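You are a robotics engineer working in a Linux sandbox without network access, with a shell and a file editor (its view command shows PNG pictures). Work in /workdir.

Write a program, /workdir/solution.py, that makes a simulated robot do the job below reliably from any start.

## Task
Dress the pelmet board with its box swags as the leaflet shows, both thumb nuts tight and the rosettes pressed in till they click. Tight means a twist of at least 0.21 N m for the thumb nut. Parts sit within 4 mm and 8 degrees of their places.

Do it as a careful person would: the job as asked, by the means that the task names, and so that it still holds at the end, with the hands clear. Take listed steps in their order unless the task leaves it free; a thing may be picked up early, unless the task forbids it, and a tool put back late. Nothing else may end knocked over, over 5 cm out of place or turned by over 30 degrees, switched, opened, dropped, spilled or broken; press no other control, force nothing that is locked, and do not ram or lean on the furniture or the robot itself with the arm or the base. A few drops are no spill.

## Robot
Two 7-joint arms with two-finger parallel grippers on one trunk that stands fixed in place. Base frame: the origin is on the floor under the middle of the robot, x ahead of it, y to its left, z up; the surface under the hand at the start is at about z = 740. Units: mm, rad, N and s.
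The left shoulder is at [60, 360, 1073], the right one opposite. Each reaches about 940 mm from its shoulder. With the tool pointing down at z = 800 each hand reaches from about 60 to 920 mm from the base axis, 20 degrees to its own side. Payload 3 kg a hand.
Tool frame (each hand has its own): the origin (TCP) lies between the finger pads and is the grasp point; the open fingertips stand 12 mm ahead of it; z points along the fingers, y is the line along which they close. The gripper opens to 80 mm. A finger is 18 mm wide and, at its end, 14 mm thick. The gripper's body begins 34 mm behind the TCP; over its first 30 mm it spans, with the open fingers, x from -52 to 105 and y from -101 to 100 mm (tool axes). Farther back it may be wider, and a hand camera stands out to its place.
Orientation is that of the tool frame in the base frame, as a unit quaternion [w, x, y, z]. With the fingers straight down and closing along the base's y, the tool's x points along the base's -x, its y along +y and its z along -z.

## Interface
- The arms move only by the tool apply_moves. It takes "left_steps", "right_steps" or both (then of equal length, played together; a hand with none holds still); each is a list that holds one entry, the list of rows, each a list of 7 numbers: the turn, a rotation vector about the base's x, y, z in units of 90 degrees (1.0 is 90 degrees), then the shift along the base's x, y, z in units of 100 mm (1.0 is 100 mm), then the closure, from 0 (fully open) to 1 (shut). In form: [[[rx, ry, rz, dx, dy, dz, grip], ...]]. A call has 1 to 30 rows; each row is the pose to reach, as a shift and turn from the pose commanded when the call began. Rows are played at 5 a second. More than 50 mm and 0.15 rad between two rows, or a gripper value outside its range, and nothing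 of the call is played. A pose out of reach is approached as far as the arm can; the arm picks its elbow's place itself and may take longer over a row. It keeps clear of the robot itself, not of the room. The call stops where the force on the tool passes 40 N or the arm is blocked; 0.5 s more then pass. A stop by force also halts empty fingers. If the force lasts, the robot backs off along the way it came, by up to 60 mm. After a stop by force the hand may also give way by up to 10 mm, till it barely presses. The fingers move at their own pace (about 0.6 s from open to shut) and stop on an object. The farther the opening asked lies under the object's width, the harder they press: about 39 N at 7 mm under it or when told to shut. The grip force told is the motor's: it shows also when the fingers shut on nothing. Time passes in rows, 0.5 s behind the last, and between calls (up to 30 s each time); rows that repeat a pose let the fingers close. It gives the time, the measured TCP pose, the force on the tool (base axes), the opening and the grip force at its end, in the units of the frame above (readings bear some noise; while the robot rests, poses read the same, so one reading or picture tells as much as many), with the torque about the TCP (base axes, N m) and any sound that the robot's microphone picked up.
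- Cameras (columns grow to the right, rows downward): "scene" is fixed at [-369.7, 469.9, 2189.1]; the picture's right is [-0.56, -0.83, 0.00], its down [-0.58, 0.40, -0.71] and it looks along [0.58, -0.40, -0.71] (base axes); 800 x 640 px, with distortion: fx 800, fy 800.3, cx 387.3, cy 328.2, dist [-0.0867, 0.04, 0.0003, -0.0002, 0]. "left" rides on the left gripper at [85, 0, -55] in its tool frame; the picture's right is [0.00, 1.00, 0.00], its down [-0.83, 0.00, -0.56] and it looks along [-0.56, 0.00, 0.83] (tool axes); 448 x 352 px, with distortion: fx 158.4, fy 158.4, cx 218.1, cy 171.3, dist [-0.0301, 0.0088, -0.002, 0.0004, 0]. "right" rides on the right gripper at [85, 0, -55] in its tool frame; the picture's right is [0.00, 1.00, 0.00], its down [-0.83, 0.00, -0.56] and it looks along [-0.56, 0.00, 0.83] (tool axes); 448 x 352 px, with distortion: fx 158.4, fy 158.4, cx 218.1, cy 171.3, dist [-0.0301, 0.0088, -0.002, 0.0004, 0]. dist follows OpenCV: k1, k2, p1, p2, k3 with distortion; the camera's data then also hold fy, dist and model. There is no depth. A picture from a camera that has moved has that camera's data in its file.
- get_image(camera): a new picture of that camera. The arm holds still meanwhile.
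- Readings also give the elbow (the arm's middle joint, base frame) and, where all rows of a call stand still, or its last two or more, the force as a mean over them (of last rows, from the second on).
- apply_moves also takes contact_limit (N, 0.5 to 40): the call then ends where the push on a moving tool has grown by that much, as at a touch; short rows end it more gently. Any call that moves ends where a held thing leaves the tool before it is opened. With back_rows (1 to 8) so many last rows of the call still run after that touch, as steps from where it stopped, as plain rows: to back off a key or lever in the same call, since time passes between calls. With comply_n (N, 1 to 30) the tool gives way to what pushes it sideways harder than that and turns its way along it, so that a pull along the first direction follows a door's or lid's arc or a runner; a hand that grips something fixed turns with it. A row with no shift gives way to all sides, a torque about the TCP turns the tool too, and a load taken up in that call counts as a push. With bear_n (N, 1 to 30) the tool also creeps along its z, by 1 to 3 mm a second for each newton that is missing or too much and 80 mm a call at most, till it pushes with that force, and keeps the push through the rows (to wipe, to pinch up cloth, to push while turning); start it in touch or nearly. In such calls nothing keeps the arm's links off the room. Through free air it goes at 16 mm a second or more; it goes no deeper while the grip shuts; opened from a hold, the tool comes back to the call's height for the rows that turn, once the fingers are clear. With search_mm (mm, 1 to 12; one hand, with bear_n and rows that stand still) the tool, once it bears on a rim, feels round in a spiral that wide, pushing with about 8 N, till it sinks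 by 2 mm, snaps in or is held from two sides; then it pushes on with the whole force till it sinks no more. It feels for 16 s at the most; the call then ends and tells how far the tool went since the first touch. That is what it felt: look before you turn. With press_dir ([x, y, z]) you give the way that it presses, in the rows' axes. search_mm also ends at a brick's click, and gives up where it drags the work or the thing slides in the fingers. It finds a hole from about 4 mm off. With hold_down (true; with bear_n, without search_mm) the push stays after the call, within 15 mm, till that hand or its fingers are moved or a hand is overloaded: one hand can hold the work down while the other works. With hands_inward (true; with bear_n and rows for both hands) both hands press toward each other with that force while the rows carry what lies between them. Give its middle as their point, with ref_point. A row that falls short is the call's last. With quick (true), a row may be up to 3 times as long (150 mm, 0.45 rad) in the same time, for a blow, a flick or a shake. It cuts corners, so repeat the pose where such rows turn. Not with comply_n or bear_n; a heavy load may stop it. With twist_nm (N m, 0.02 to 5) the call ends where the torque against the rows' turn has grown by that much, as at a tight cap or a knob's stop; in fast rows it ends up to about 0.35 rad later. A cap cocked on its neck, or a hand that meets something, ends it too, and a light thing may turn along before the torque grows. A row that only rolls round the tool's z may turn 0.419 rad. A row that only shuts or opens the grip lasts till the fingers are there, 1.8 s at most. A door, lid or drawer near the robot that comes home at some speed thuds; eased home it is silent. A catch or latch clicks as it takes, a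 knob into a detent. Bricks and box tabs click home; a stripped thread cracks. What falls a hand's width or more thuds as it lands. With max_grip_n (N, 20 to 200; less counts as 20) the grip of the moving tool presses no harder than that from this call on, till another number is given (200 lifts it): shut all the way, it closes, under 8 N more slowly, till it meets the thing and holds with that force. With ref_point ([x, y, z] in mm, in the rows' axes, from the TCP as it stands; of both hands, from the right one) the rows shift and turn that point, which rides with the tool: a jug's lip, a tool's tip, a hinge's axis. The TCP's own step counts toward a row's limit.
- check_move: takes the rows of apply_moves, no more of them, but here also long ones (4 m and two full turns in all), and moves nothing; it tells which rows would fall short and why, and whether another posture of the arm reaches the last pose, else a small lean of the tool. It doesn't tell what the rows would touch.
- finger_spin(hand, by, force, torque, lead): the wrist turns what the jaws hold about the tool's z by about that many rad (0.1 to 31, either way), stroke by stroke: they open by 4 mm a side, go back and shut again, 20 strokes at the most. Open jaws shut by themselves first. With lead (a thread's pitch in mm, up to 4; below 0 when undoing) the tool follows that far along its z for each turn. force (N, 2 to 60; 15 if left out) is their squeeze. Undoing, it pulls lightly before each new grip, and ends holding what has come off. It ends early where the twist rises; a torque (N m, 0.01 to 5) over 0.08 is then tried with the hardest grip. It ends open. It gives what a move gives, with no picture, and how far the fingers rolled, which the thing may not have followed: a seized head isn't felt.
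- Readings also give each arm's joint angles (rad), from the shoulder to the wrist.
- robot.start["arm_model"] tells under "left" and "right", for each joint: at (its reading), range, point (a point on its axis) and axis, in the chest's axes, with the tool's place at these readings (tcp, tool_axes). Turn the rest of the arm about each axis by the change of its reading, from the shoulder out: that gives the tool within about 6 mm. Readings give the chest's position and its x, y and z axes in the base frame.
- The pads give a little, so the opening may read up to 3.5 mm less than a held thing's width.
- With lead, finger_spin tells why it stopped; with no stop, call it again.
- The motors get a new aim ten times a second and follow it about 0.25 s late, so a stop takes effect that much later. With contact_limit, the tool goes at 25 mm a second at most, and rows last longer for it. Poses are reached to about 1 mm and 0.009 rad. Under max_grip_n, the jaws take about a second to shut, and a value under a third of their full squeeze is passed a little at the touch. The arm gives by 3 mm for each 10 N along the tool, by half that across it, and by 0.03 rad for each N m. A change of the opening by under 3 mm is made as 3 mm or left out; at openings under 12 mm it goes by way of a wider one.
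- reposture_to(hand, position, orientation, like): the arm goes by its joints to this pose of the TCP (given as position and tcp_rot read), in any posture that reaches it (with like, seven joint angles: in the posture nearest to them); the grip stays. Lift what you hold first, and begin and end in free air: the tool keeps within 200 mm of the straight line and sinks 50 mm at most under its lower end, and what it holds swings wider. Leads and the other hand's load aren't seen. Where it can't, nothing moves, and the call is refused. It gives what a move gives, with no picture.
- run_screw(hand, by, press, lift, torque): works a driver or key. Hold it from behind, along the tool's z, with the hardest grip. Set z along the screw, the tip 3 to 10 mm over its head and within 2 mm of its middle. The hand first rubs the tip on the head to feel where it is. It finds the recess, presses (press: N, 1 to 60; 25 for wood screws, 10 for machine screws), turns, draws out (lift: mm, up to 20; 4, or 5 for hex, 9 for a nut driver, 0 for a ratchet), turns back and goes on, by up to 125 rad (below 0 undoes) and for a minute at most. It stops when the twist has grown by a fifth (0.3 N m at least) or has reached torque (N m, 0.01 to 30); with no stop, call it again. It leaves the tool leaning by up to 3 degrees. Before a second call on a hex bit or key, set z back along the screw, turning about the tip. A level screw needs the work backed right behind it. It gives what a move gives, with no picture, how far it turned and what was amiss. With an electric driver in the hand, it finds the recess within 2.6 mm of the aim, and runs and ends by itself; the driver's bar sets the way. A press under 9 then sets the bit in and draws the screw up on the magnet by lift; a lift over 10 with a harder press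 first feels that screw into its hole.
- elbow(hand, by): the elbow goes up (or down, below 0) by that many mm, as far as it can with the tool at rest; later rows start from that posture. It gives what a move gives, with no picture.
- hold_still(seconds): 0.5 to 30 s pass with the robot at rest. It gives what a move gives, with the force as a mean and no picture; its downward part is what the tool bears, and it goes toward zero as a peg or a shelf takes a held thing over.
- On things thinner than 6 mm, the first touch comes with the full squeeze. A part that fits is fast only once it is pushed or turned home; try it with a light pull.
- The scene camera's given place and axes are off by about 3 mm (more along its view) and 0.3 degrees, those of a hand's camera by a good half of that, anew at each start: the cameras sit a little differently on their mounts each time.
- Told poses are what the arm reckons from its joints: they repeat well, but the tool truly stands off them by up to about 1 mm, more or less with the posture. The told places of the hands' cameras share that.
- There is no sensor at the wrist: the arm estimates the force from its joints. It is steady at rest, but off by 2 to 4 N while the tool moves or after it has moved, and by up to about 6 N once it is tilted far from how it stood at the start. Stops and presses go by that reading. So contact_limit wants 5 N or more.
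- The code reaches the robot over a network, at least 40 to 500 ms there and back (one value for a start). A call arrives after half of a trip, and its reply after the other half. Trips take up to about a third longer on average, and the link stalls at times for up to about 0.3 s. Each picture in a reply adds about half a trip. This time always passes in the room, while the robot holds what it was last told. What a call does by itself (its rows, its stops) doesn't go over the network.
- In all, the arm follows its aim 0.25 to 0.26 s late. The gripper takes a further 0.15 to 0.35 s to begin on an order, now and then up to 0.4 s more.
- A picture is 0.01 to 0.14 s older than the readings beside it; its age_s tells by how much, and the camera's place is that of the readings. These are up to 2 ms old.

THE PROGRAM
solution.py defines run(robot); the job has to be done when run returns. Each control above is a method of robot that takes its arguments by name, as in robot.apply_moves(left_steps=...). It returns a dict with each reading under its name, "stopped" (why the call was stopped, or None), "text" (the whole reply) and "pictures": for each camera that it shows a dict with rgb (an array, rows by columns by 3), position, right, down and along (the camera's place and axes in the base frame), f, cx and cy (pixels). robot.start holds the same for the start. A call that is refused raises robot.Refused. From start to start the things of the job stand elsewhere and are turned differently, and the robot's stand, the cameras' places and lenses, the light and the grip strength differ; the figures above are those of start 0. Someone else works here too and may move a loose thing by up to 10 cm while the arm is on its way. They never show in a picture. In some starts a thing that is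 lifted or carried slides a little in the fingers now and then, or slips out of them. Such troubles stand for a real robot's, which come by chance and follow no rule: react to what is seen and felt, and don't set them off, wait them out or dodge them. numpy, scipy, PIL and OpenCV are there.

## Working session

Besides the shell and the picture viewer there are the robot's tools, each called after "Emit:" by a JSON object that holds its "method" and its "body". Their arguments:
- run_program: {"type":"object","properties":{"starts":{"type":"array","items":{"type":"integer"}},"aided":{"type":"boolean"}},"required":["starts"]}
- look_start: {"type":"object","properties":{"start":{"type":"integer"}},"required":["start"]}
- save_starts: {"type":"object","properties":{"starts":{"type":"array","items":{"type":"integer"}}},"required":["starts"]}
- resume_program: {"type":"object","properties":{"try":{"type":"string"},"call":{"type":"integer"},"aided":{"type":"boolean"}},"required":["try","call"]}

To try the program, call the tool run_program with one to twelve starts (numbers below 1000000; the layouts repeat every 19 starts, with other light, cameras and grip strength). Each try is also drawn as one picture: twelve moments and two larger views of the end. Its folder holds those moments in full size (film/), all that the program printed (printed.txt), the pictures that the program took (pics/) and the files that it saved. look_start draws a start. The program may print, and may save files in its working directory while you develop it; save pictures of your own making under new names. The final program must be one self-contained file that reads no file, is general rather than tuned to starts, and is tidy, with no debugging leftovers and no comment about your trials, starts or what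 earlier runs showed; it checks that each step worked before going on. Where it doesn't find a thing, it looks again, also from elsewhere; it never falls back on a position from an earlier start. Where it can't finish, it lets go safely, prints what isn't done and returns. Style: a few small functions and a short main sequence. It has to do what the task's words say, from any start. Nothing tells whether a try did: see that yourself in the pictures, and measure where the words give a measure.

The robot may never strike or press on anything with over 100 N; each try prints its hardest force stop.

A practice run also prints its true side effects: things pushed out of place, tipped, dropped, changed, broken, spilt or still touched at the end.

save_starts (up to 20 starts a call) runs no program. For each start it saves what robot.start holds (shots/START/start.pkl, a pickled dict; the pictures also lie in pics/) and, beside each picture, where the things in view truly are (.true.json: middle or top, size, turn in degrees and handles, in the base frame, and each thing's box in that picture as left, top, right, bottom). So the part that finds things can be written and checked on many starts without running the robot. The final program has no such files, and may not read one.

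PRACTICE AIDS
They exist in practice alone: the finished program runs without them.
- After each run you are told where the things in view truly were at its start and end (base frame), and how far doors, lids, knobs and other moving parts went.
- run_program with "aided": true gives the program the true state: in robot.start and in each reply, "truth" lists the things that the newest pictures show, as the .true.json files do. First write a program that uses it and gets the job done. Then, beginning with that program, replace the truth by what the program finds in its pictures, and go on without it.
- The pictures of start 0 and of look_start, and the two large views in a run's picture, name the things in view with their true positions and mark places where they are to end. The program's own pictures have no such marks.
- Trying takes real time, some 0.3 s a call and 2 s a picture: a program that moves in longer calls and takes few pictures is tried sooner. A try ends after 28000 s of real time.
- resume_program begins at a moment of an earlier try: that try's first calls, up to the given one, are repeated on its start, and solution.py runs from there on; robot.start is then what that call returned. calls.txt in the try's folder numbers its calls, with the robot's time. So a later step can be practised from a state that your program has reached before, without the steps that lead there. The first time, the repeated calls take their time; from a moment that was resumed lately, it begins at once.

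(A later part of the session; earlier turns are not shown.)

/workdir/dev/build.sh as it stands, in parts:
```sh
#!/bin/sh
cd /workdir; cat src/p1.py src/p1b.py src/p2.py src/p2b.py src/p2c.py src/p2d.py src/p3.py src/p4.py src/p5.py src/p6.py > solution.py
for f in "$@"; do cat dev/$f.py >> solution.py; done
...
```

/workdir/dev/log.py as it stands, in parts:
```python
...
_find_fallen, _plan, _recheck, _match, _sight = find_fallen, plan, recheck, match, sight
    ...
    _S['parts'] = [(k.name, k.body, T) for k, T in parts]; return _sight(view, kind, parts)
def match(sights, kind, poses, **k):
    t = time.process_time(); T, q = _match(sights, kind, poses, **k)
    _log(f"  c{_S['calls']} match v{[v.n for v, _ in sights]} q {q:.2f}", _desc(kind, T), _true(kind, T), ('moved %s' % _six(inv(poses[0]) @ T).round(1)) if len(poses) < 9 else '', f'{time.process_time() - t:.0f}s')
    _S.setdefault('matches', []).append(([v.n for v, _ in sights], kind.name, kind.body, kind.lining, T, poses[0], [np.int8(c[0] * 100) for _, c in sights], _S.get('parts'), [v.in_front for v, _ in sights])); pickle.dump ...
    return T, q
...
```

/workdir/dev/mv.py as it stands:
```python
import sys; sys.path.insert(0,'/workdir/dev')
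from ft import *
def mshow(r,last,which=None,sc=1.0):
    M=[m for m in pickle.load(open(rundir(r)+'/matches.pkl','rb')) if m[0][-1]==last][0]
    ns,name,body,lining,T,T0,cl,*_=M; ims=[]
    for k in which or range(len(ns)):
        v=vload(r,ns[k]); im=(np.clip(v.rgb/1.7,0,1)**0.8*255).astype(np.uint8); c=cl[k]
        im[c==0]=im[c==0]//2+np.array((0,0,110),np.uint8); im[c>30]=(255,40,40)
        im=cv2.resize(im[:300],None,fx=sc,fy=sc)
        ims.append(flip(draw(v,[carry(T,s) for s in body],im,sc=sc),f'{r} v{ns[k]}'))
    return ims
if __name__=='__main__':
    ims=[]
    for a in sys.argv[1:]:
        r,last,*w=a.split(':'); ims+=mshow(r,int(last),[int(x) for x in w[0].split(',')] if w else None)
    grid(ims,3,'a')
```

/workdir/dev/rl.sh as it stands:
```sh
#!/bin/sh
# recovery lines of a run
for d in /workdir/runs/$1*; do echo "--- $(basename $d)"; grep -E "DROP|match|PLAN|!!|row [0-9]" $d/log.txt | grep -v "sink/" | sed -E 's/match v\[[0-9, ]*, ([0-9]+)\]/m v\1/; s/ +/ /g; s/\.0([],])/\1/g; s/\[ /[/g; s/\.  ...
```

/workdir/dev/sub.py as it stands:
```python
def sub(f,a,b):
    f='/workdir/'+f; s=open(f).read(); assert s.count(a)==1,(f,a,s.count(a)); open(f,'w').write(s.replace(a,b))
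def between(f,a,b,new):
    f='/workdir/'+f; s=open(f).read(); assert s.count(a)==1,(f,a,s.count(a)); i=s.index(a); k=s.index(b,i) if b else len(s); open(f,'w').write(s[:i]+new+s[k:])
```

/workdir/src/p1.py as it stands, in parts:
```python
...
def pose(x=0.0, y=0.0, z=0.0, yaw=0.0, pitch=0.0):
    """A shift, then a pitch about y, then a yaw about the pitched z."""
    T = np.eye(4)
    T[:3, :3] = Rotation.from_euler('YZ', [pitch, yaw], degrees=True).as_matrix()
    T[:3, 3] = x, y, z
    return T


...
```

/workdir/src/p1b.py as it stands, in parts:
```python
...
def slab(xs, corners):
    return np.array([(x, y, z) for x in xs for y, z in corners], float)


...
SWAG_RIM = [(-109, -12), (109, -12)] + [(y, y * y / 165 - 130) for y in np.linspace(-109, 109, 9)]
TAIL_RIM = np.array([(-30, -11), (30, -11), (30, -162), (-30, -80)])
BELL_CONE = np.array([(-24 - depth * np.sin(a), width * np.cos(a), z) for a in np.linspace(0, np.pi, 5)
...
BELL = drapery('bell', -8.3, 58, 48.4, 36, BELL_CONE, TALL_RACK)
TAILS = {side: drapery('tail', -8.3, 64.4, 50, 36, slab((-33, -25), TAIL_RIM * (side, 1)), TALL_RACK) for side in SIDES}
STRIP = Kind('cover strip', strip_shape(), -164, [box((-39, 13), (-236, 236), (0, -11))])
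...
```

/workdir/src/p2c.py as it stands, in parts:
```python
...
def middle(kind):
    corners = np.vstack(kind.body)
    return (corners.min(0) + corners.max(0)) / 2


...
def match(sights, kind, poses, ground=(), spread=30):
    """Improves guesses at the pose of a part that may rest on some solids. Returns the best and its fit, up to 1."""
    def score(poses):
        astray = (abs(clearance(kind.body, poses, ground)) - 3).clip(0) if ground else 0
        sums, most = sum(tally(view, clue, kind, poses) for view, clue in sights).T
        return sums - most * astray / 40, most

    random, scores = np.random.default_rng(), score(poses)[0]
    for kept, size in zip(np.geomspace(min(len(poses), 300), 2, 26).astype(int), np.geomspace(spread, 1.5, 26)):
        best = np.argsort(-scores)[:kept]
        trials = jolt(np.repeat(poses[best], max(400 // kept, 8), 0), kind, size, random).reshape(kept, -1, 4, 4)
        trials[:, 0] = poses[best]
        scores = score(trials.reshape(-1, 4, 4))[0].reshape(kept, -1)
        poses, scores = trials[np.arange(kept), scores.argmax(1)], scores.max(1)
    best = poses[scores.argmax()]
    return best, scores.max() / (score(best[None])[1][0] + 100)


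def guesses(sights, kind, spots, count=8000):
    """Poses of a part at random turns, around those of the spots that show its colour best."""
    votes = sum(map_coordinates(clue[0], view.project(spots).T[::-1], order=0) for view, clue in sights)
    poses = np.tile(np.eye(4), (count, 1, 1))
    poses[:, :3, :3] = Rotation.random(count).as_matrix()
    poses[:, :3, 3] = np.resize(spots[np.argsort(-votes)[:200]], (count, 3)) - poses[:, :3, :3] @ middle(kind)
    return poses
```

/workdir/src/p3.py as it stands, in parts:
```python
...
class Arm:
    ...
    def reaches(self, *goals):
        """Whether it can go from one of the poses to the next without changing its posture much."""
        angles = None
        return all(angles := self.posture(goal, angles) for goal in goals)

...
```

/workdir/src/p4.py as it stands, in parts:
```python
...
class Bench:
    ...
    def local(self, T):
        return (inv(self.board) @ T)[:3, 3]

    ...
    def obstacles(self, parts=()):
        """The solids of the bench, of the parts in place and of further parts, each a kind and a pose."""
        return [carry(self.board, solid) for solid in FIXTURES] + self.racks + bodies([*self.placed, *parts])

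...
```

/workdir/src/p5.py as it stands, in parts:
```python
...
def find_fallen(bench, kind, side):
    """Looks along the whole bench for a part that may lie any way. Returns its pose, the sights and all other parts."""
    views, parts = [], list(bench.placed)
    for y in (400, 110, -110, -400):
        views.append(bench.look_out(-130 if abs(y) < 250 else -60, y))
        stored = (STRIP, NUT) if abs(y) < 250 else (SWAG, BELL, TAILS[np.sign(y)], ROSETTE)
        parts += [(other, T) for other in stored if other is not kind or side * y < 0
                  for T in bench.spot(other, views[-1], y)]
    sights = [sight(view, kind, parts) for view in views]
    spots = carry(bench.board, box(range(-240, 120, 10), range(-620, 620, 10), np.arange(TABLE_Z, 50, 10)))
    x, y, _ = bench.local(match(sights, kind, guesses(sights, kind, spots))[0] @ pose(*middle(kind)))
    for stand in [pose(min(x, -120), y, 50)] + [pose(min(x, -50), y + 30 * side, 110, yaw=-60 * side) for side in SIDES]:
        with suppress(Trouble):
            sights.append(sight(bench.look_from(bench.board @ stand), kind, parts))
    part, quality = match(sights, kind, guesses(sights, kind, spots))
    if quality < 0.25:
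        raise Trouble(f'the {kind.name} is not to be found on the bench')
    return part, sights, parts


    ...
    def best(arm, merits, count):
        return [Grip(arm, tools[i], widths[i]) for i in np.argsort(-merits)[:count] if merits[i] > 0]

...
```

View /workdir/view/a.png

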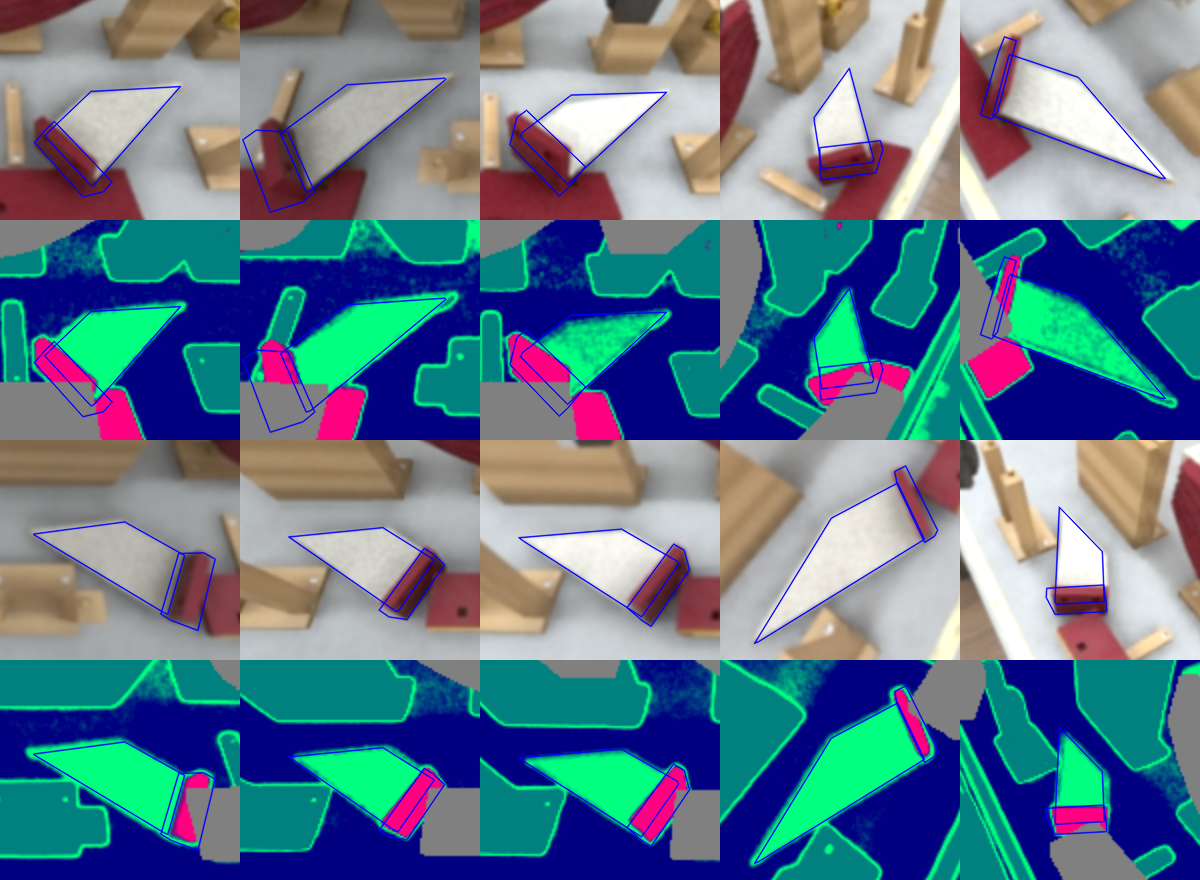

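```bash
cd /workdir; python3 - <<'E'
import sys; sys.path.insert(0,'dev')
from sub import *
sub('src/p1b.py',"[(-30, -11), (30, -11), (30, -162), (-30, -80)]","[(-31.5, -11), (31.5, -11), (31.5, -168), (-31.5, -82)]")
sub('src/p1b.py',"slab((-33, -25), TAIL_RIM","slab((-34, -24), TAIL_RIM")
sub('src/p2c.py',"""    for kept, size in zip(np.geomspace(min(len(poses), 300), 2, 26).astype(int), np.geomspace(spread, 1.5, 26)):
""","""    sizes = np.r_[np.geomspace(spread, spread / 5, 14), np.geomspace(spread / 2, 1.5, 22)]
    for kept, size in zip(np.geomspace(min(len(poses), 300), 2, len(sizes)).astype(int), sizes):
""")
E
cd dev; python3 t6.py; python3 t6.py | head -2
```

```text
047_start0 62 tailR q 0.50 [ -95. -253. -146.] tilt 87 14s q 0.50 [ -95. -251. -147.] tilt 86 14s TRUE [ -88. -252. -151.] tilt 88 vs
047_start2 60 tailL q 0.63 [ -90.  299. -155.] tilt 93 14s q 0.62 [ -88.  299. -154.] tilt 94 14s TRUE [ -84.  299. -160.] tilt 90 vs
047_start3 40 bell q 0.58 [ -99.  276. -153.] tilt 87 14s q 0.41 [ -39. -573.  123.] tilt 98 15s TRUE [-102.  279. -152.] tilt 88 vs
047_start6 38 bell q 0.64 [ -67.  257. -155.] tilt 90 14s q 0.64 [ -67.  257. -156.] tilt 90 14s TRUE [ -71.  258. -154.] tilt 92 vs
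047_start6 55 bell q 0.46 [-111.  559. -156.] tilt 90 14s q 0.45 [-111.  559. -156.] tilt 90 16s TRUE [-112.  559. -154.] tilt 92 vs
047_start1 60 tailL q 0.63 [ -55.  176. -176.] tilt 76 13s q 0.63 [ -54.  176. -177.] tilt 77 13s TRUE [ -55.  177. -177.] tilt 77 vs
046_start1 93 tailL q 0.40 [ -58.   66. -102.] tilt 177 15s q 0.40 [ -58.   65. -102.] tilt 177 15s TRUE [-57.  63. -99.] tilt 180 vs
047_start2 38 bell q 0.75 [ -54.    2. -120.] tilt 11 16s q 0.76 [ -54.    2. -119.] tilt 11 15s TRUE [ -52.    2. -123.] tilt 10 vs
047_start0 38 bell q 0.78 [ -53.  -25. -170.] tilt 62 13s q 0.78 [ -53.  -25. -170.] tilt 62 13s TRUE [ -55.  -23. -171.] tilt 62 vs
047_start0 62 tailR q 0.50 [ -95. -252. -144.] tilt 88 16s q 0.50 [ -95. -252. -145.] tilt 88 15s TRUE [ -88. -252. -151.] tilt 88 vs
047_start2 60 tailL q 0.63 [ -89.  300. -155.] tilt 93 16s q 0.63 [ -89.  300. -154.] tilt 94 16s TRUE [ -84.  299. -160.] tilt 90 vs
```

```bash
cd /workdir; python3 - <<'E'
import sys; sys.path.insert(0,'dev')
from sub import *
sub('src/p2c.py',"    def score(poses):","    def score(poses, size):")
sub('src/p2c.py',"astray / 40, most","astray / (12 + size), most")
sub('src/p2c.py',"score(poses)[0]","score(poses, spread)[0]")
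sub('src/p2c.py',"score(trials.reshape(-1, 4, 4))[0]","score(trials.reshape(-1, 4, 4), size)[0]")
sub('src/p2c.py',"score(best[None])[1][0]","score(best[None], 0)[1][0]")
sub('src/p5.py',"""    x, y, _ = bench.local(match(sights, kind, guesses(sights, kind, spots))[0] @ pose(*middle(kind)))
""","""    part, _ = match(sights, kind, guesses(sights, kind, spots), bench.obstacles(parts))
    x, y, _ = bench.local(part @ pose(*middle(kind)))
""")
sub('src/p5.py',"part, quality = match(sights, kind, guesses(sights, kind, spots))","part, quality = match(sights, kind, np.r_[[part], guesses(sights, kind, spots)], bench.obstacles(parts))")
sub('dev/log.py',"def match(sights, kind, poses, **k):\n    t = time.process_time(); T, q = _match(sights, kind, poses, **k)","def match(sights, kind, poses, *a, **k):\n    t = time.process_time(); T, q = _match(sights, kind, poses, *a, **k)")
E
cd dev; python3 t6.py | cut -c1-160; cd ..; dev/build.sh log drop x24
```

```text
047_start0 62 tailR q 0.50 [ -95. -251. -147.] tilt 86 17s q 0.50 [ -95. -252. -146.] tilt 88 17s TRUE [ -88. -252. -151.] tilt 88 vs
047_start2 60 tailL q 0.65 [ -88.  297. -160.] tilt 90 17s q 0.63 [ -89.  299. -156.] tilt 93 17s TRUE [ -84.  299. -160.] tilt 90 vs
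047_start3 40 bell q 0.58 [ -99.  277. -152.] tilt 88 17s q 0.58 [ -99.  277. -152.] tilt 88 18s TRUE [-102.  279. -152.] tilt 88 vs
047_start6 38 bell q 0.64 [ -67.  257. -156.] tilt 90 16s q 0.65 [ -66.  258. -155.] tilt 89 15s TRUE [ -71.  258. -154.] tilt 92 vs
047_start6 55 bell q 0.45 [-111.  559. -156.] tilt 90 14s q 0.46 [-111.  559. -156.] tilt 90 15s TRUE [-112.  559. -154.] tilt 92 vs
047_start1 60 tailL q 0.63 [ -55.  177. -175.] tilt 77 13s q 0.63 [ -53.  175. -178.] tilt 76 13s TRUE [ -55.  177. -177.] tilt 77 vs
046_start1 93 tailL q 0.40 [ -58.   67. -102.] tilt 176 15s q 0.40 [ -58.   66. -102.] tilt 177 16s TRUE [-57.  63. -99.] tilt 180 vs
047_start2 38 bell q 0.76 [ -53.    2. -121.] tilt 11 17s q 0.75 [ -53.    2. -120.] tilt 11 15s TRUE [ -52.    2. -123.] tilt 10 vs
047_start0 38 bell q 0.78 [ -52.  -25. -170.] tilt 62 13s q 0.79 [ -53.  -25. -170.] tilt 62 13s TRUE [ -55.  -23. -171.] tilt 62 vs
1417 solution.py
```

Emit:
{"method": "run_program", "body": {"starts": [0,2,3,5,6,7], "aided": true}}

```text
start 0: the program ran to its end; ended at 1003 s after 439 calls; force stops 0; side effects: none; picture: runs/048_start0/film.png
truly, at the start (base frame, mm): sample swag middle [587.0, 235.0, 815.0], turned -90.0 degrees; sample swag middle [587.0, -535.0, 815.0], turned -90.0 degrees; pleated tail middle [733.0, 160.0, 832.0], turned -90.0 degrees; pleated tail middle [733.0, -460.0, 832.0], turned -90.0 degrees; fabric bell middle [732.0, 260.0, 858.0], turned -90.0 degrees; cover strip middle [647.0, -173.0, 756.0], turned -90.0 degrees; thumb nut middle [576.0, -149.0, 747.0], turned -62.0 degrees; gold rosette middle [760.0, -554.0, 814.0], turned -90.0 degrees; thumb nut middle [548.0, -91.0, 747.0], turned -84.0 degrees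; gold rosette middle [760.0, -626.0, 814.0], turned -90.0 degrees
truly, at the end (base frame, mm): sample swag middle [727.0, -36.0, 870.0], turned -90.0 degrees; sample swag middle [726.0, -265.0, 870.0], turned -90.0 degrees; pleated tail middle [725.0, 51.0, 851.0], turned -90.0 degrees; pleated tail middle [630.0, -100.0, 788.0], turned 129.0 degrees; fabric bell middle [723.0, -150.0, 877.0], turned -91.0 degrees; cover strip middle [607.0, -175.0, 756.0], turned -87.0 degrees; thumb nut middle [543.0, -300.0, 747.0], turned -69.0 degrees; gold rosette middle [760.0, -554.0, 814.0], turned -90.0 degrees; thumb nut middle [544.0, -50.0, 747.0], turned -68.0 degrees; gold rosette middle [760.0, -626.0, 814.0], turned -90.0 degrees
c123 the held thing left the tool; 5 more tries
c180 the fingers missed the bell; 4 more tries
c307 the held thing left the tool; 5 more tries
c363 the left hand cannot reach; 4 more tries
c403 stopped in row 13 (right hand): the force on the tool changed by as much as was asked; 3 more tries
c432 the tail lies out of reach; 2 more tries
GAVE UP 6 enough

start 2: the program ran to its end; ended at 1002 s after 388 calls; force stops 0; side effects: none; picture: runs/048_start2/film.png
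truly, at the start (base frame, mm): sample swag middle [587.0, 235.0, 815.0], turned -90.0 degrees; sample swag middle [587.0, -535.0, 815.0], turned -90.0 degrees; pleated tail middle [733.0, 160.0, 832.0], turned -90.0 degrees; pleated tail middle [733.0, -460.0, 832.0], turned -90.0 degrees; fabric bell middle [732.0, 260.0, 858.0], turned -90.0 degrees; cover strip middle [650.0, -170.0, 756.0], turned -90.0 degrees; thumb nut middle [586.0, -142.0, 747.0], turned -96.0 degrees; gold rosette middle [761.0, -554.0, 814.0], turned -90.0 degrees; thumb nut middle [573.0, -209.0, 747.0], turned -102.0 degrees; gold rosette middle [761.0, -626.0, 814.0], turned -90.0 degrees
truly, at the end (base frame, mm): sample swag middle [727.0, -36.0, 870.0], turned -90.0 degrees; sample swag middle [727.0, -265.0, 870.0], turned -90.0 degrees; pleated tail middle [577.0, 389.0, 746.0], turned -90.0 degrees; pleated tail middle [733.0, -460.0, 832.0], turned -90.0 degrees; fabric bell middle [723.0, -149.0, 877.0], turned -91.0 degrees; cover strip middle [599.0, -171.0, 756.0], turned -90.0 degrees; thumb nut middle [543.0, -44.0, 747.0], turned -96.0 degrees; gold rosette middle [761.0, -554.0, 814.0], turned -90.0 degrees; thumb nut middle [544.0, -295.0, 747.0], turned -102.0 degrees; gold rosette middle [761.0, -626.0, 814.0], turned -90.0 degrees
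c118 the held thing left the tool; 5 more tries
c220 the held thing left the tool; 5 more tries
c285 the fingers missed the tail; 4 more tries
c341 the fingers missed the tail; 3 more tries
c382 stopped in row 12 (left hand): the force on the tool changed by as much as was asked; 2 more tries
GAVE UP 5 enough

start 3: the program ran to its end; ended at 565 s after 263 calls; force stops 0; side effects: none; picture: runs/048_start3/film.png
truly, at the start (base frame, mm): sample swag middle [587.0, 235.0, 815.0], turned -90.0 degrees; sample swag middle [587.0, -535.0, 815.0], turned -90.0 degrees; pleated tail middle [733.0, 160.0, 832.0], turned -90.0 degrees; pleated tail middle [733.0, -460.0, 832.0], turned -90.0 degrees; fabric bell middle [732.0, 260.0, 858.0], turned -90.0 degrees; cover strip middle [657.0, -127.0, 756.0], turned -90.0 degrees; thumb nut middle [576.0, -159.0, 747.0], turned -100.0 degrees; gold rosette middle [760.0, -554.0, 814.0], turned -90.0 degrees; thumb nut middle [569.0, -102.0, 747.0], turned -119.0 degrees; gold rosette middle [760.0, -626.0, 814.0], turned -90.0 degrees
truly, at the end (base frame, mm): sample swag middle [727.0, -36.0, 870.0], turned -90.0 degrees; sample swag middle [726.0, -265.0, 870.0], turned -90.0 degrees; pleated tail middle [734.0, 159.0, 832.0], turned -90.0 degrees; pleated tail middle [733.0, -460.0, 832.0], turned -90.0 degrees; fabric bell middle [668.0, 188.0, 800.0], turned -90.0 degrees; cover strip middle [601.0, -126.0, 756.0], turned -90.0 degrees; thumb nut middle [544.0, -252.0, 747.0], turned -100.0 degrees; gold rosette middle [760.0, -554.0, 814.0], turned -90.0 degrees; thumb nut middle [544.0, -1.0, 747.0], turned -89.0 degrees; gold rosette middle [760.0, -626.0, 814.0], turned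 -90.0 degrees
c133 the held thing left the tool; 5 more tries
c174 the bell lies out of reach; 4 more tries
c210 the bell lies out of reach; 3 more tries
c246 the bell lies out of reach; 2 more tries
GAVE UP 4 enough

start 5: the program ran to its end; ended at 786 s after 307 calls; force stops 1, the hardest at 42 N; side effects: none; picture: runs/048_start5/film.png
truly, at the start (base frame, mm): sample swag middle [587.0, 235.0, 815.0], turned -90.0 degrees; sample swag middle [587.0, -535.0, 815.0], turned -90.0 degrees; pleated tail middle [733.0, 160.0, 832.0], turned -90.0 degrees; pleated tail middle [733.0, -460.0, 832.0], turned -90.0 degrees; fabric bell middle [732.0, 260.0, 858.0], turned -90.0 degrees; cover strip middle [641.0, -157.0, 756.0], turned -87.0 degrees; thumb nut middle [552.0, -100.0, 747.0], turned -100.0 degrees; gold rosette middle [760.0, -554.0, 814.0], turned -90.0 degrees; thumb nut middle [552.0, -173.0, 747.0], turned -115.0 degrees; gold rosette middle [760.0, -626.0, 814.0], turned -90.0 degrees
truly, at the end (base frame, mm): sample swag middle [727.0, -36.0, 870.0], turned -90.0 degrees; sample swag middle [727.0, -265.0, 870.0], turned -90.0 degrees; pleated tail middle [733.0, 161.0, 832.0], turned -91.0 degrees; pleated tail middle [733.0, -460.0, 832.0], turned -90.0 degrees; fabric bell middle [674.0, -690.0, 764.0], turned 91.0 degrees; cover strip middle [599.0, -157.0, 756.0], turned -90.0 degrees; thumb nut middle [543.0, -31.0, 747.0], turned -100.0 degrees; gold rosette middle [760.0, -554.0, 814.0], turned -90.0 degrees; thumb nut middle [541.0, -280.0, 747.0], turned -114.0 degrees; gold rosette middle [760.0, -626.0, 814.0], turned -90.0 degrees
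c125 the held thing left the tool; 5 more tries
c164 stopped in row 5 (left hand): the force on the tool passed its limit at 42 N (the readings are from after the stop); 4 more tries
c215 stopped in row 3 (left hand): the held thing left the tool; 3 more tries
c279 the right hand cannot reach; 2 more tries
GAVE UP 4 enough

start 6: the program ran to its end; ended at 606 s after 268 calls; force stops 0; side effects: none; picture: runs/048_start6/film.png
truly, at the start (base frame, mm): sample swag middle [587.0, 235.0, 815.0], turned -90.0 degrees; sample swag middle [587.0, -535.0, 815.0], turned -90.0 degrees; pleated tail middle [733.0, 160.0, 832.0], turned -90.0 degrees; pleated tail middle [733.0, -460.0, 832.0], turned -90.0 degrees; fabric bell middle [732.0, 260.0, 858.0], turned -90.0 degrees; cover strip middle [679.0, -151.0, 756.0], turned -88.0 degrees; thumb nut middle [558.0, -123.0, 747.0], turned -122.0 degrees; gold rosette middle [760.0, -554.0, 814.0], turned -90.0 degrees; thumb nut middle [561.0, -233.0, 747.0], turned -81.0 degrees; gold rosette middle [760.0, -626.0, 814.0], turned -90.0 degrees
truly, at the end (base frame, mm): sample swag middle [727.0, -36.0, 870.0], turned -90.0 degrees; sample swag middle [727.0, -265.0, 870.0], turned -90.0 degrees; pleated tail middle [733.0, 160.0, 832.0], turned -90.0 degrees; pleated tail middle [733.0, -460.0, 832.0], turned -90.0 degrees; fabric bell middle [714.0, 90.0, 748.0], turned -103.0 degrees; cover strip middle [598.0, -150.0, 756.0], turned -90.0 degrees; thumb nut middle [542.0, -25.0, 747.0], turned -122.0 degrees; gold rosette middle [760.0, -554.0, 814.0], turned -90.0 degrees; thumb nut middle [541.0, -275.0, 747.0], turned -81.0 degrees; gold rosette middle [760.0, -626.0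, 814.0], turned -90.0 degrees
c125 the held thing left the tool; 5 more tries
c178 the left hand cannot reach; 4 more tries
c215 the bell lies out of reach; 3 more tries
c251 the bell lies out of reach; 2 more tries
GAVE UP 4 enough

start 7: the program ran to its end; ended at 839 s after 370 calls; force stops 0; side effects: none; picture: runs/048_start7/film.png
truly, at the start (base frame, mm): sample swag middle [587.0, 235.0, 815.0], turned -90.0 degrees; sample swag middle [587.0, -535.0, 815.0], turned -90.0 degrees; pleated tail middle [733.0, 160.0, 832.0], turned -90.0 degrees; pleated tail middle [733.0, -460.0, 832.0], turned -90.0 degrees; fabric bell middle [732.0, 260.0, 858.0], turned -90.0 degrees; cover strip middle [650.0, -135.0, 756.0], turned -86.0 degrees; thumb nut middle [554.0, -52.0, 747.0], turned -74.0 degrees; gold rosette middle [760.0, -554.0, 814.0], turned -90.0 degrees; thumb nut middle [550.0, -140.0, 747.0], turned -80.0 degrees; gold rosette middle [760.0, -626.0, 814.0], turned -90.0 degrees; pelmet leaflet middle [1068.0, -148.0, 973.0], turned -90.0 degrees
truly, at the end (base frame, mm): sample swag middle [727.0, -36.0, 870.0], turned -90.0 degrees; sample swag middle [727.0, -265.0, 870.0], turned -90.0 degrees; pleated tail middle [560.0, -665.0, 765.0], turned -74.0 degrees; pleated tail middle [733.0, -460.0, 832.0], turned -90.0 degrees; fabric bell middle [722.0, -151.0, 877.0], turned -91.0 degrees; cover strip middle [597.0, -134.0, 756.0], turned -89.0 degrees; thumb nut middle [549.0, 10.0, 747.0], turned -67.0 degrees; gold rosette middle [760.0, -554.0, 814.0], turned -90.0 degrees; thumb nut middle [543.0, -261.0, 747.0], turned -79.0 degrees; gold rosette middle [760.0, -626.0, 814.0], turned -90.0 degrees
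c16 the thumb nut is not where it was; 5 more tries
c118 the held thing left the tool; 5 more tries
c227 the held thing left the tool; 5 more tries
c299 the right hand cannot reach; 4 more tries
c334 the tail is not to be found on the bench; 3 more tries
c362 the tail is not to be found on the bench; 2 more tries
GAVE UP 5 enough
```

```bash
cd /workdir; dev/rl.sh 048 190 | grep -v "held thing left the tool; 5" | awk '/ m v/{ if (prev ~ / m v/ && $0 !~ /moved/) {prev=$0; next} } { if (prev!="") print prev; prev=$0 } END{print prev}' | sed -E 's/centre //; s/ [0-9]+s$//; s/; [0-9] more tries//' | head -150
```

```text
--- 048_start0
 DROP bell near [-70 1 21.] call 122
 c167 m v38 q 0.84 [-69 -14 -113.] up [-0.36 0.11 0.93] TRUE [-69 -12 -114.] tilt 21 vs 22
 PLAN [('l', [-39, 0, -59], [1, 0, -0.3], 48), ('r', [-9, 0, 6], [0.4, 0, -0.9], 58)] down [0.81 0.05 -0.58] out [-16 -1 22.]
 c172 m v39 q 0.80 [-70 -13 -113.] up [-0.35 0.11 0.93] TRUE [-69 -12 -114.] tilt 21 vs 22 moved [-0.9 0.2 -1 0.2 -0.2 -0.1]
!! the fingers missed the bell
 c221 m v52 q 0.77 [-55 -18 -124.] up [-0.1 0.16 0.98] TRUE [-55 -16 -126.] tilt 10 vs 11
 PLAN [('r', [-29, 0, -6], [0.5, 0, -0.9], 58), ('l', [-32, 0, -104], [0.7, 0, 0.7], 60), ('r', [-13, 0, 5], [0, 0, -1], 48)] down [0.41 0.15 -0.9 ] out [-8 -3 28.]
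 c225 m v53 q 0.81 [-56 -17 -124.] up [-0.11 0.16 0.98] TRUE [-55 -16 -126.] tilt 10 vs 11 moved [-0.2 0 -0.1 -0.1 0.5 -1 ]
 c237 m v56 q 0.56 [-122 151 247.] up [-0.94 0.33 0.09] TRUE [-122 152 245.] tilt 82 vs 85 moved [0.8 -0.3 -1.9 0.2 2.2 -0.7]
 c251 m v59 q 0.64 [-122 153 249.] up [-0.85 0.38 0.36] TRUE [-123 154 248.] tilt 68 vs 69 moved [2.7 1.7 -0.6 0.7 -0.3 2.5]
 DROP tail near [-32 -310 17.] call 306
 c339 m v79 q 0.53 [-73 -299 -153.] up [0.98 -0.14 0.15] TRUE [-69 -297 -152.] tilt 80 vs 82
 PLAN [('r', [3, -26, -5], [-1, 0.3, 0], 12), ('l', [-29, -0, -72], [1, 0, 0.3], 62), ('r', [-14, 0, 5], [0, 0, -1], 50)] down [0.03 0.18 -0.98] out [-1 -4 30.]
 c343 m v80 q 0.49 [-72 -296 -155.] up [0.96 -0.19 0.18] TRUE [-69 -297 -152.] tilt 80 vs 79 moved [0.8 1.3 0.8 1.9 1.8 3.2]
 c355 m v83 q 0.66 [-173 152 267.] up [0.2 -0.88 -0.42] TRUE [-176 158 266.] tilt 115 vs 115 moved [4.5 -4.4 2 0.3 -0.9 -17.5]
!! the left hand cannot reach
 c395 m v93 q 0.30 [-106 53 -135.] up [0.95 -0.27 -0.18] TRUE [-109 51 -136.] tilt 103 vs 100
 PLAN [('r', [-24, -0, -94], [-0.7, 0, 0.7], 62), ('l', [-29, -0, -37], [1, 0, 0.3], 62), ('r', [-14, 0, 5], [0, 0, -1], 50)] down [0.3 0.53 -0.79] out [-6 -11 26.]
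 c399 m v94 q 0.28 [-104 49 -154.] up [0.99 -0.14 -0.02] TRUE [-109 51 -136.] tilt 103 vs 91 moved [-4.8 0 -0.8 4.4 8.3 -8.1]
 c400 t911 r move/apply_ [-115.58 40.14 -153.46 24.45 -37.51 37.78] F [0.2, -1.6, 1.5] o 80.0 row 13 (right hand): touch 
!! stopped in row 13 (right hand): the force on the tool changed by as much as was asked
 c432 m v104 q 0.36 [-106 52 -146.] up [1 -0.02 -0.03] TRUE [-108 51 -136.] tilt 102 vs 92
!! the tail lies out of reach
--- 048_start2
 DROP bell near [-42 0 37.] call 117
 c158 m v38 q 0.77 [-52 -0 -122.] up [-0.04 0 1 ] TRUE [-51 -1 -126.] tilt 1 vs 2
 PLAN [('r', [-29, 0, -6], [0.5, 0, -0.9], 58), ('l', [-32, 0, -104], [0.7, 0, 0.7], 60), ('r', [-13, 0, 5], [0, 0, -1], 48)] down [0.46 0 -0.89] out [-9 -0 28.]
 c162 m v39 q 0.83 [-53 -1 -122.] up [-0.04 -0.01 1 ] TRUE [-51 -1 -126.] tilt 1 vs 3 moved [-0.1 -0.5 0 -0.4 0.1 -0.7]
 c174 m v42 q 0.55 [-121 152 245.] up [-0.93 0.36 0.08] TRUE [-120 153 243.] tilt 82 vs 85 moved [1.8 0.4 -3.4 0.3 2.6 1.1]
 c188 m v45 q 0.65 [-122 152 248.] up [-0.87 0.34 0.36] TRUE [-122 153 247.] tilt 67 vs 69 moved [2.6 0.3 0 0.4 -0.5 -0.3]
 DROP tail near [-31 310 16.] call 219
 c248 m v60 q 0.64 [-75 300 -163.] up [1 0.01 0.01] TRUE [-73 302 -160.] tilt 90 vs 89
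 PLAN [('r', [3, -0, -6], [-1, 0, -0.3], 64), ('l', [-29, -0, -90], [1, 0, -0.3], 62), ('r', [-14, 0, 5], [0, 0, -1], 50)] down [0.16 0.19 -0.97] out [-3 -4 29.]
 c253 m v61 q 0.62 [-75 300 -164.] up [1 -0 0.01] TRUE [-73 302 -160.] tilt 90 vs 89 moved [-1.4 -1.4 0.1 0.4 -0.1 0.9]
 c264 m v64 q 0.65 [-115 145 227.] up [-0.01 0.34 0.94] TRUE [-113 146 223.] tilt 20 vs 20 moved [7.1 -0.2 1.2 0 0.8 0 ]
 c277 m v67 q 0.35 [-101 142 216.] up [-0.27 0.42 0.86] TRUE [-113 173 221.] tilt 41 vs 30 moved [-7 -3.3 4.6 9.2 -24.1 -6.6]
!! the fingers missed the tail
 c318 m v77 q 0.46 [-109 540 -174.] up [-0.97 -0.13 0.22] TRUE [-111 540 -177.] tilt 77 vs 77
 PLAN [('l', [-29, -0, -72], [1, 0, 0], 62), ('r', [-14, 0, 5], [0, 0, -1], 50)] down [0.21 -0.14 -0.97] out [-4 3 29.]
 c322 m v78 q 0.65 [-96 539 -180.] up [-0.99 -0.01 0.14] TRUE [-111 540 -177.] tilt 77 vs 82 moved [13.9 7.7 9.6 -3.3 4.3 7.2]
 c333 m v81 q 0.42 [-97 173 208.] up [-0.44 0.4 0.8 ] TRUE [-110 194 213.] tilt 44 vs 37 moved [-13.1 -3.5 -8.9 9.4 -20.5 -6.2]
!! the fingers missed the tail
 c347 t884 l move/apply_ [-109.2 539.16 -138.12 -0.03 -0.46 -0.08] F [0.4, 1, -0.8] o 64.0 row 21 (left hand): touch 
 c374 m v91 q 0.45 [-159 540 -177.] up [-0.97 -0.1 0.24] TRUE [-159 539 -179.] tilt 76 vs 76
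 PLAN [('l', [-29, -0, -72], [1, 0, 0], 62), ('r', [-14, 0, 5], [0, 0, -1], 50)] down [0.24 -0.11 -0.97] out [-5 2 29.]
 c378 m v92 q 0.65 [-146 534 -179.] up [-0.93 -0.36 0.11] TRUE [-159 539 -179.] tilt 76 vs 84 moved [16.2 -5.2 10.2 -3 7.1 -14.6]
 c379 t984 l move/apply_ [-138.7 540.09 -155.52 -18.8 -7.01 -1.11] F [-0.6, -0.3, 0.2] o 79.9 row 12 (left hand): touch 
!! stopped in row 12 (left hand): the force on the tool changed by as much as was asked
--- 048_start3
 DROP bell near [-71 309 18.] call 132
 c174 m v38 q 0.64 [-69 339 -126.] up [-0.3 0.13 0.95] TRUE [-71 339 -126.] tilt 17 vs 19
!! the bell lies out of reach
 c210 m v51 q 0.63 [-69 339 -125.] up [-0.29 0.13 0.95] TRUE [-71 339 -126.] tilt 17 vs 18
!! the bell lies out of reach
 c246 m v64 q 0.63 [-69 339 -124.] up [-0.28 0.14 0.95] TRUE [-71 339 -126.] tilt 17 vs 18
!! the bell lies out of reach
--- 048_start5
 DROP bell near [-72 273 18.] call 124
 c156 m v34 q 0.75 [-12 312 -55.] up [0.07 -0.01 1 ] TRUE [-101 276 -177.] tilt 69 vs 4
 PLAN [('l', [-9, 0, 6], [0.4, 0, -0.9], 58)] down [0.49 0.03 -0.87] out [-10 -1 27.]
 c160 m v35 q 0.88 [-7 312 -64.] up [-0.02 0.03 1 ] TRUE [-101 276 -177.] tilt 69 vs 2 moved [8.7 -3.4 -10.9 1.8 5.2 -4.6]
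 c164 t358 l move/apply_ [-3.83 311.92 2.68 41.27 0.6 -173.82] F [3, 0.5, 1.5] o 63.4 row 5 (left hand): the force on the tool passed its limit at 42 N (the readings are from after the stop)
!! stopped in row 5 (left hand): the force on the tool passed its limit at 42 N (the readings are from after the stop)
 c207 m v48 q 0.83 [-102 276 -178.] up [-0.94 0.01 0.33] TRUE [-101 276 -177.] tilt 69 vs 70
 PLAN [('l', [-39, 0, -45], [1, 0, -0.3], 44), ('r', [-32, 0, -104], [-0.7, 0, 0.7], 60), ('l', [-9, 0, 6], [0.4, 0, -0.9], 58)] down [0.08 -0 -1 ] out [-2 0 30.]
 c211 m v49 q 0.88 [-102 276 -177.] up [-0.93 0.04 0.36] TRUE [-101 276 -177.] tilt 69 vs 69 moved [-2.1 1 0.3 -0.2 -1.4 2.4]
 c215 t518 l move/apply_ [-101.73 274.59 -137.29 1.12 -5.16 -5.18] F [-0.7, 0.1, -1.2] o 33.6 row 3 (left hand): the held thing left the tool 
!! stopped in row 3 (left hand): the held thing left the tool
 c254 m v62 q 0.82 [-99 276 -177.] up [-0.94 0 0.33] TRUE [-99 276 -177.] tilt 69 vs 71
 PLAN [('l', [-32, 0, -47], [1, 0, -0.3], 44), ('r', [-32, 0, -104], [-0.7, 0, 0.7], 60), ('l', [-9, 0, 6], [0.4, 0, -0.9], 58)] down [0.08 -0 -1 ] out [-2 0 30.]
 c258 m v63 q 0.88 [-100 276 -177.] up [-0.93 0 0.36] TRUE [-99 276 -177.] tilt 69 vs 69 moved [-1.9 -0.6 0.5 0.3 -1.4 -0.2]
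 c270 m v66 q 0.47 [-119 146 236.] up [-0.48 -0.33 -0.81] TRUE [-119 146 235.] tilt 145 vs 145 moved [-1.4 0.2 0 -0.8 -0.5 -0.1]
!! the right hand cannot reach
--- 048_start6
 DROP bell near [-70 240 18.] call 124
 c166 m v38 q 0.79 [-33 244 -177.] up [-0.94 0 0.35] TRUE [-34 245 -177.] tilt 69 vs 70
 PLAN [('l', [-39, 0, -75], [1, 0, 0], 52), ('r', [-13, 0, 5], [0, 0, -1], 48)] down [0.34 -0.07 -0.94] out [-52 -44 29.]
 c170 m v39 q 0.82 [-30 244 -177.] up [-0.95 -0.01 0.31] TRUE [-34 245 -177.] tilt 69 vs 72 moved [3 -0.2 2.1 0.2 2.4 -0.7]
!! the left hand cannot reach
 c215 m v52 q 0.75 [-23 240 -177.] up [-0.94 -0.02 0.35] TRUE [-23 241 -177.] tilt 69 vs 70
!! the bell lies out of reach
 c251 m v65 q 0.75 [-21 240 -177.] up [-0.94 -0.01 0.34] TRUE [-23 241 -177.] tilt 69 vs 70
!! the bell lies out of reach
--- 048_start7
!! the thumb nut is not where it was
 DROP bell near [-70 172 19.] call 117
 c164 m v39 q 0.75 [-68 173 -124.] up [-0.31 0.06 0.95] TRUE [-69 175 -125.] tilt 17 vs 18
 PLAN [('r', [-29, 0, -6], [0.7, 0, -0.7], 58), ('l', [-32, 0, -104], [0.5, 0, 0.9], 60), ('r', [-13, 0, 5], [0, 0, -1], 48)] down [0.46 0.02 -0.89] out [-9 -0 28.]
 c168 m v40 q 0.76 [-68 174 -123.] up [-0.33 0.06 0.94] TRUE [-69 175 -125.] tilt 17 vs 19 moved [0.4 0.5 0.3 0.2 1.2 -0.5]
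 c180 m v43 q 0.59 [-123 155 248.] up [-0.94 0.34 -0.1 ] TRUE [-123 156 246.] tilt 95 vs 96 moved [-3.8 0.1 -0.6 -0.2 -1.4 -0.4]
 c194 m v46 q 0.63 [-123 156 249.] up [-0.92 0.32 0.23] TRUE [-125 155 248.] tilt 76 vs 77 moved [4 -0 -2.1 -0.5 0.9 -1 ]
 DROP tail near [-70 291 18.] call 226
 c259 m v61 q 0.63 [-86 231 -155.] up [0.07 0.99 0.15] TRUE [-84 234 -153.] tilt 82 vs 81
 PLAN [('r', [3, 13, -5], [0.3, -1, 0], 12), ('l', [-29, -21, -90], [0, 0.5, 0.9], 10), ('r', [-14, 0, 5], [0, 0, -1], 50)] down [0.31 -0.16 -0.94] out [-6 3 29.]
 c264 m v62 q 0.73 [-85 231 -153.] up [0.07 0.98 0.17] TRUE [-84 234 -153.] tilt 82 vs 80 moved [-1 4.3 0.2 -1.3 -1.1 0.3]
 c276 m v65 q 0.62 [-131 170 293.] up [0.07 0.54 -0.84] TRUE [-130 169 294.] tilt 148 vs 147 moved [6.2 -4.1 -1.4 -0.8 1.9 -5.2]
 c290 m v68 q 0.56 [-128 188 239.] up [-0.34 -0.91 0.23] TRUE [-131 187 236.] tilt 75 vs 77 moved [2.9 0.3 0.1 -0.4 1.7 -0.3]
!! the right hand cannot reach
 c303 t664 r move/apply_ [-109.89 -541.08 -10.67 0.06 0 0.07] F [0.8, 0.5, 0] o 49.0 row 18 (right hand): touch 
 c334 m v78 q 0.11 [-14 90 63.] up [0.75 -0.58 -0.31] TRUE [-5 -309 -92.] tilt 0 vs 108
!! the tail is not to be found on the bench
 c362 m v88 q 0.11 [-15 95 65.] up [0.71 -0.56 -0.41] TRUE [-5 -309 -92.] tilt 0 vs 114
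!! the tail is not to be found on the bench
```

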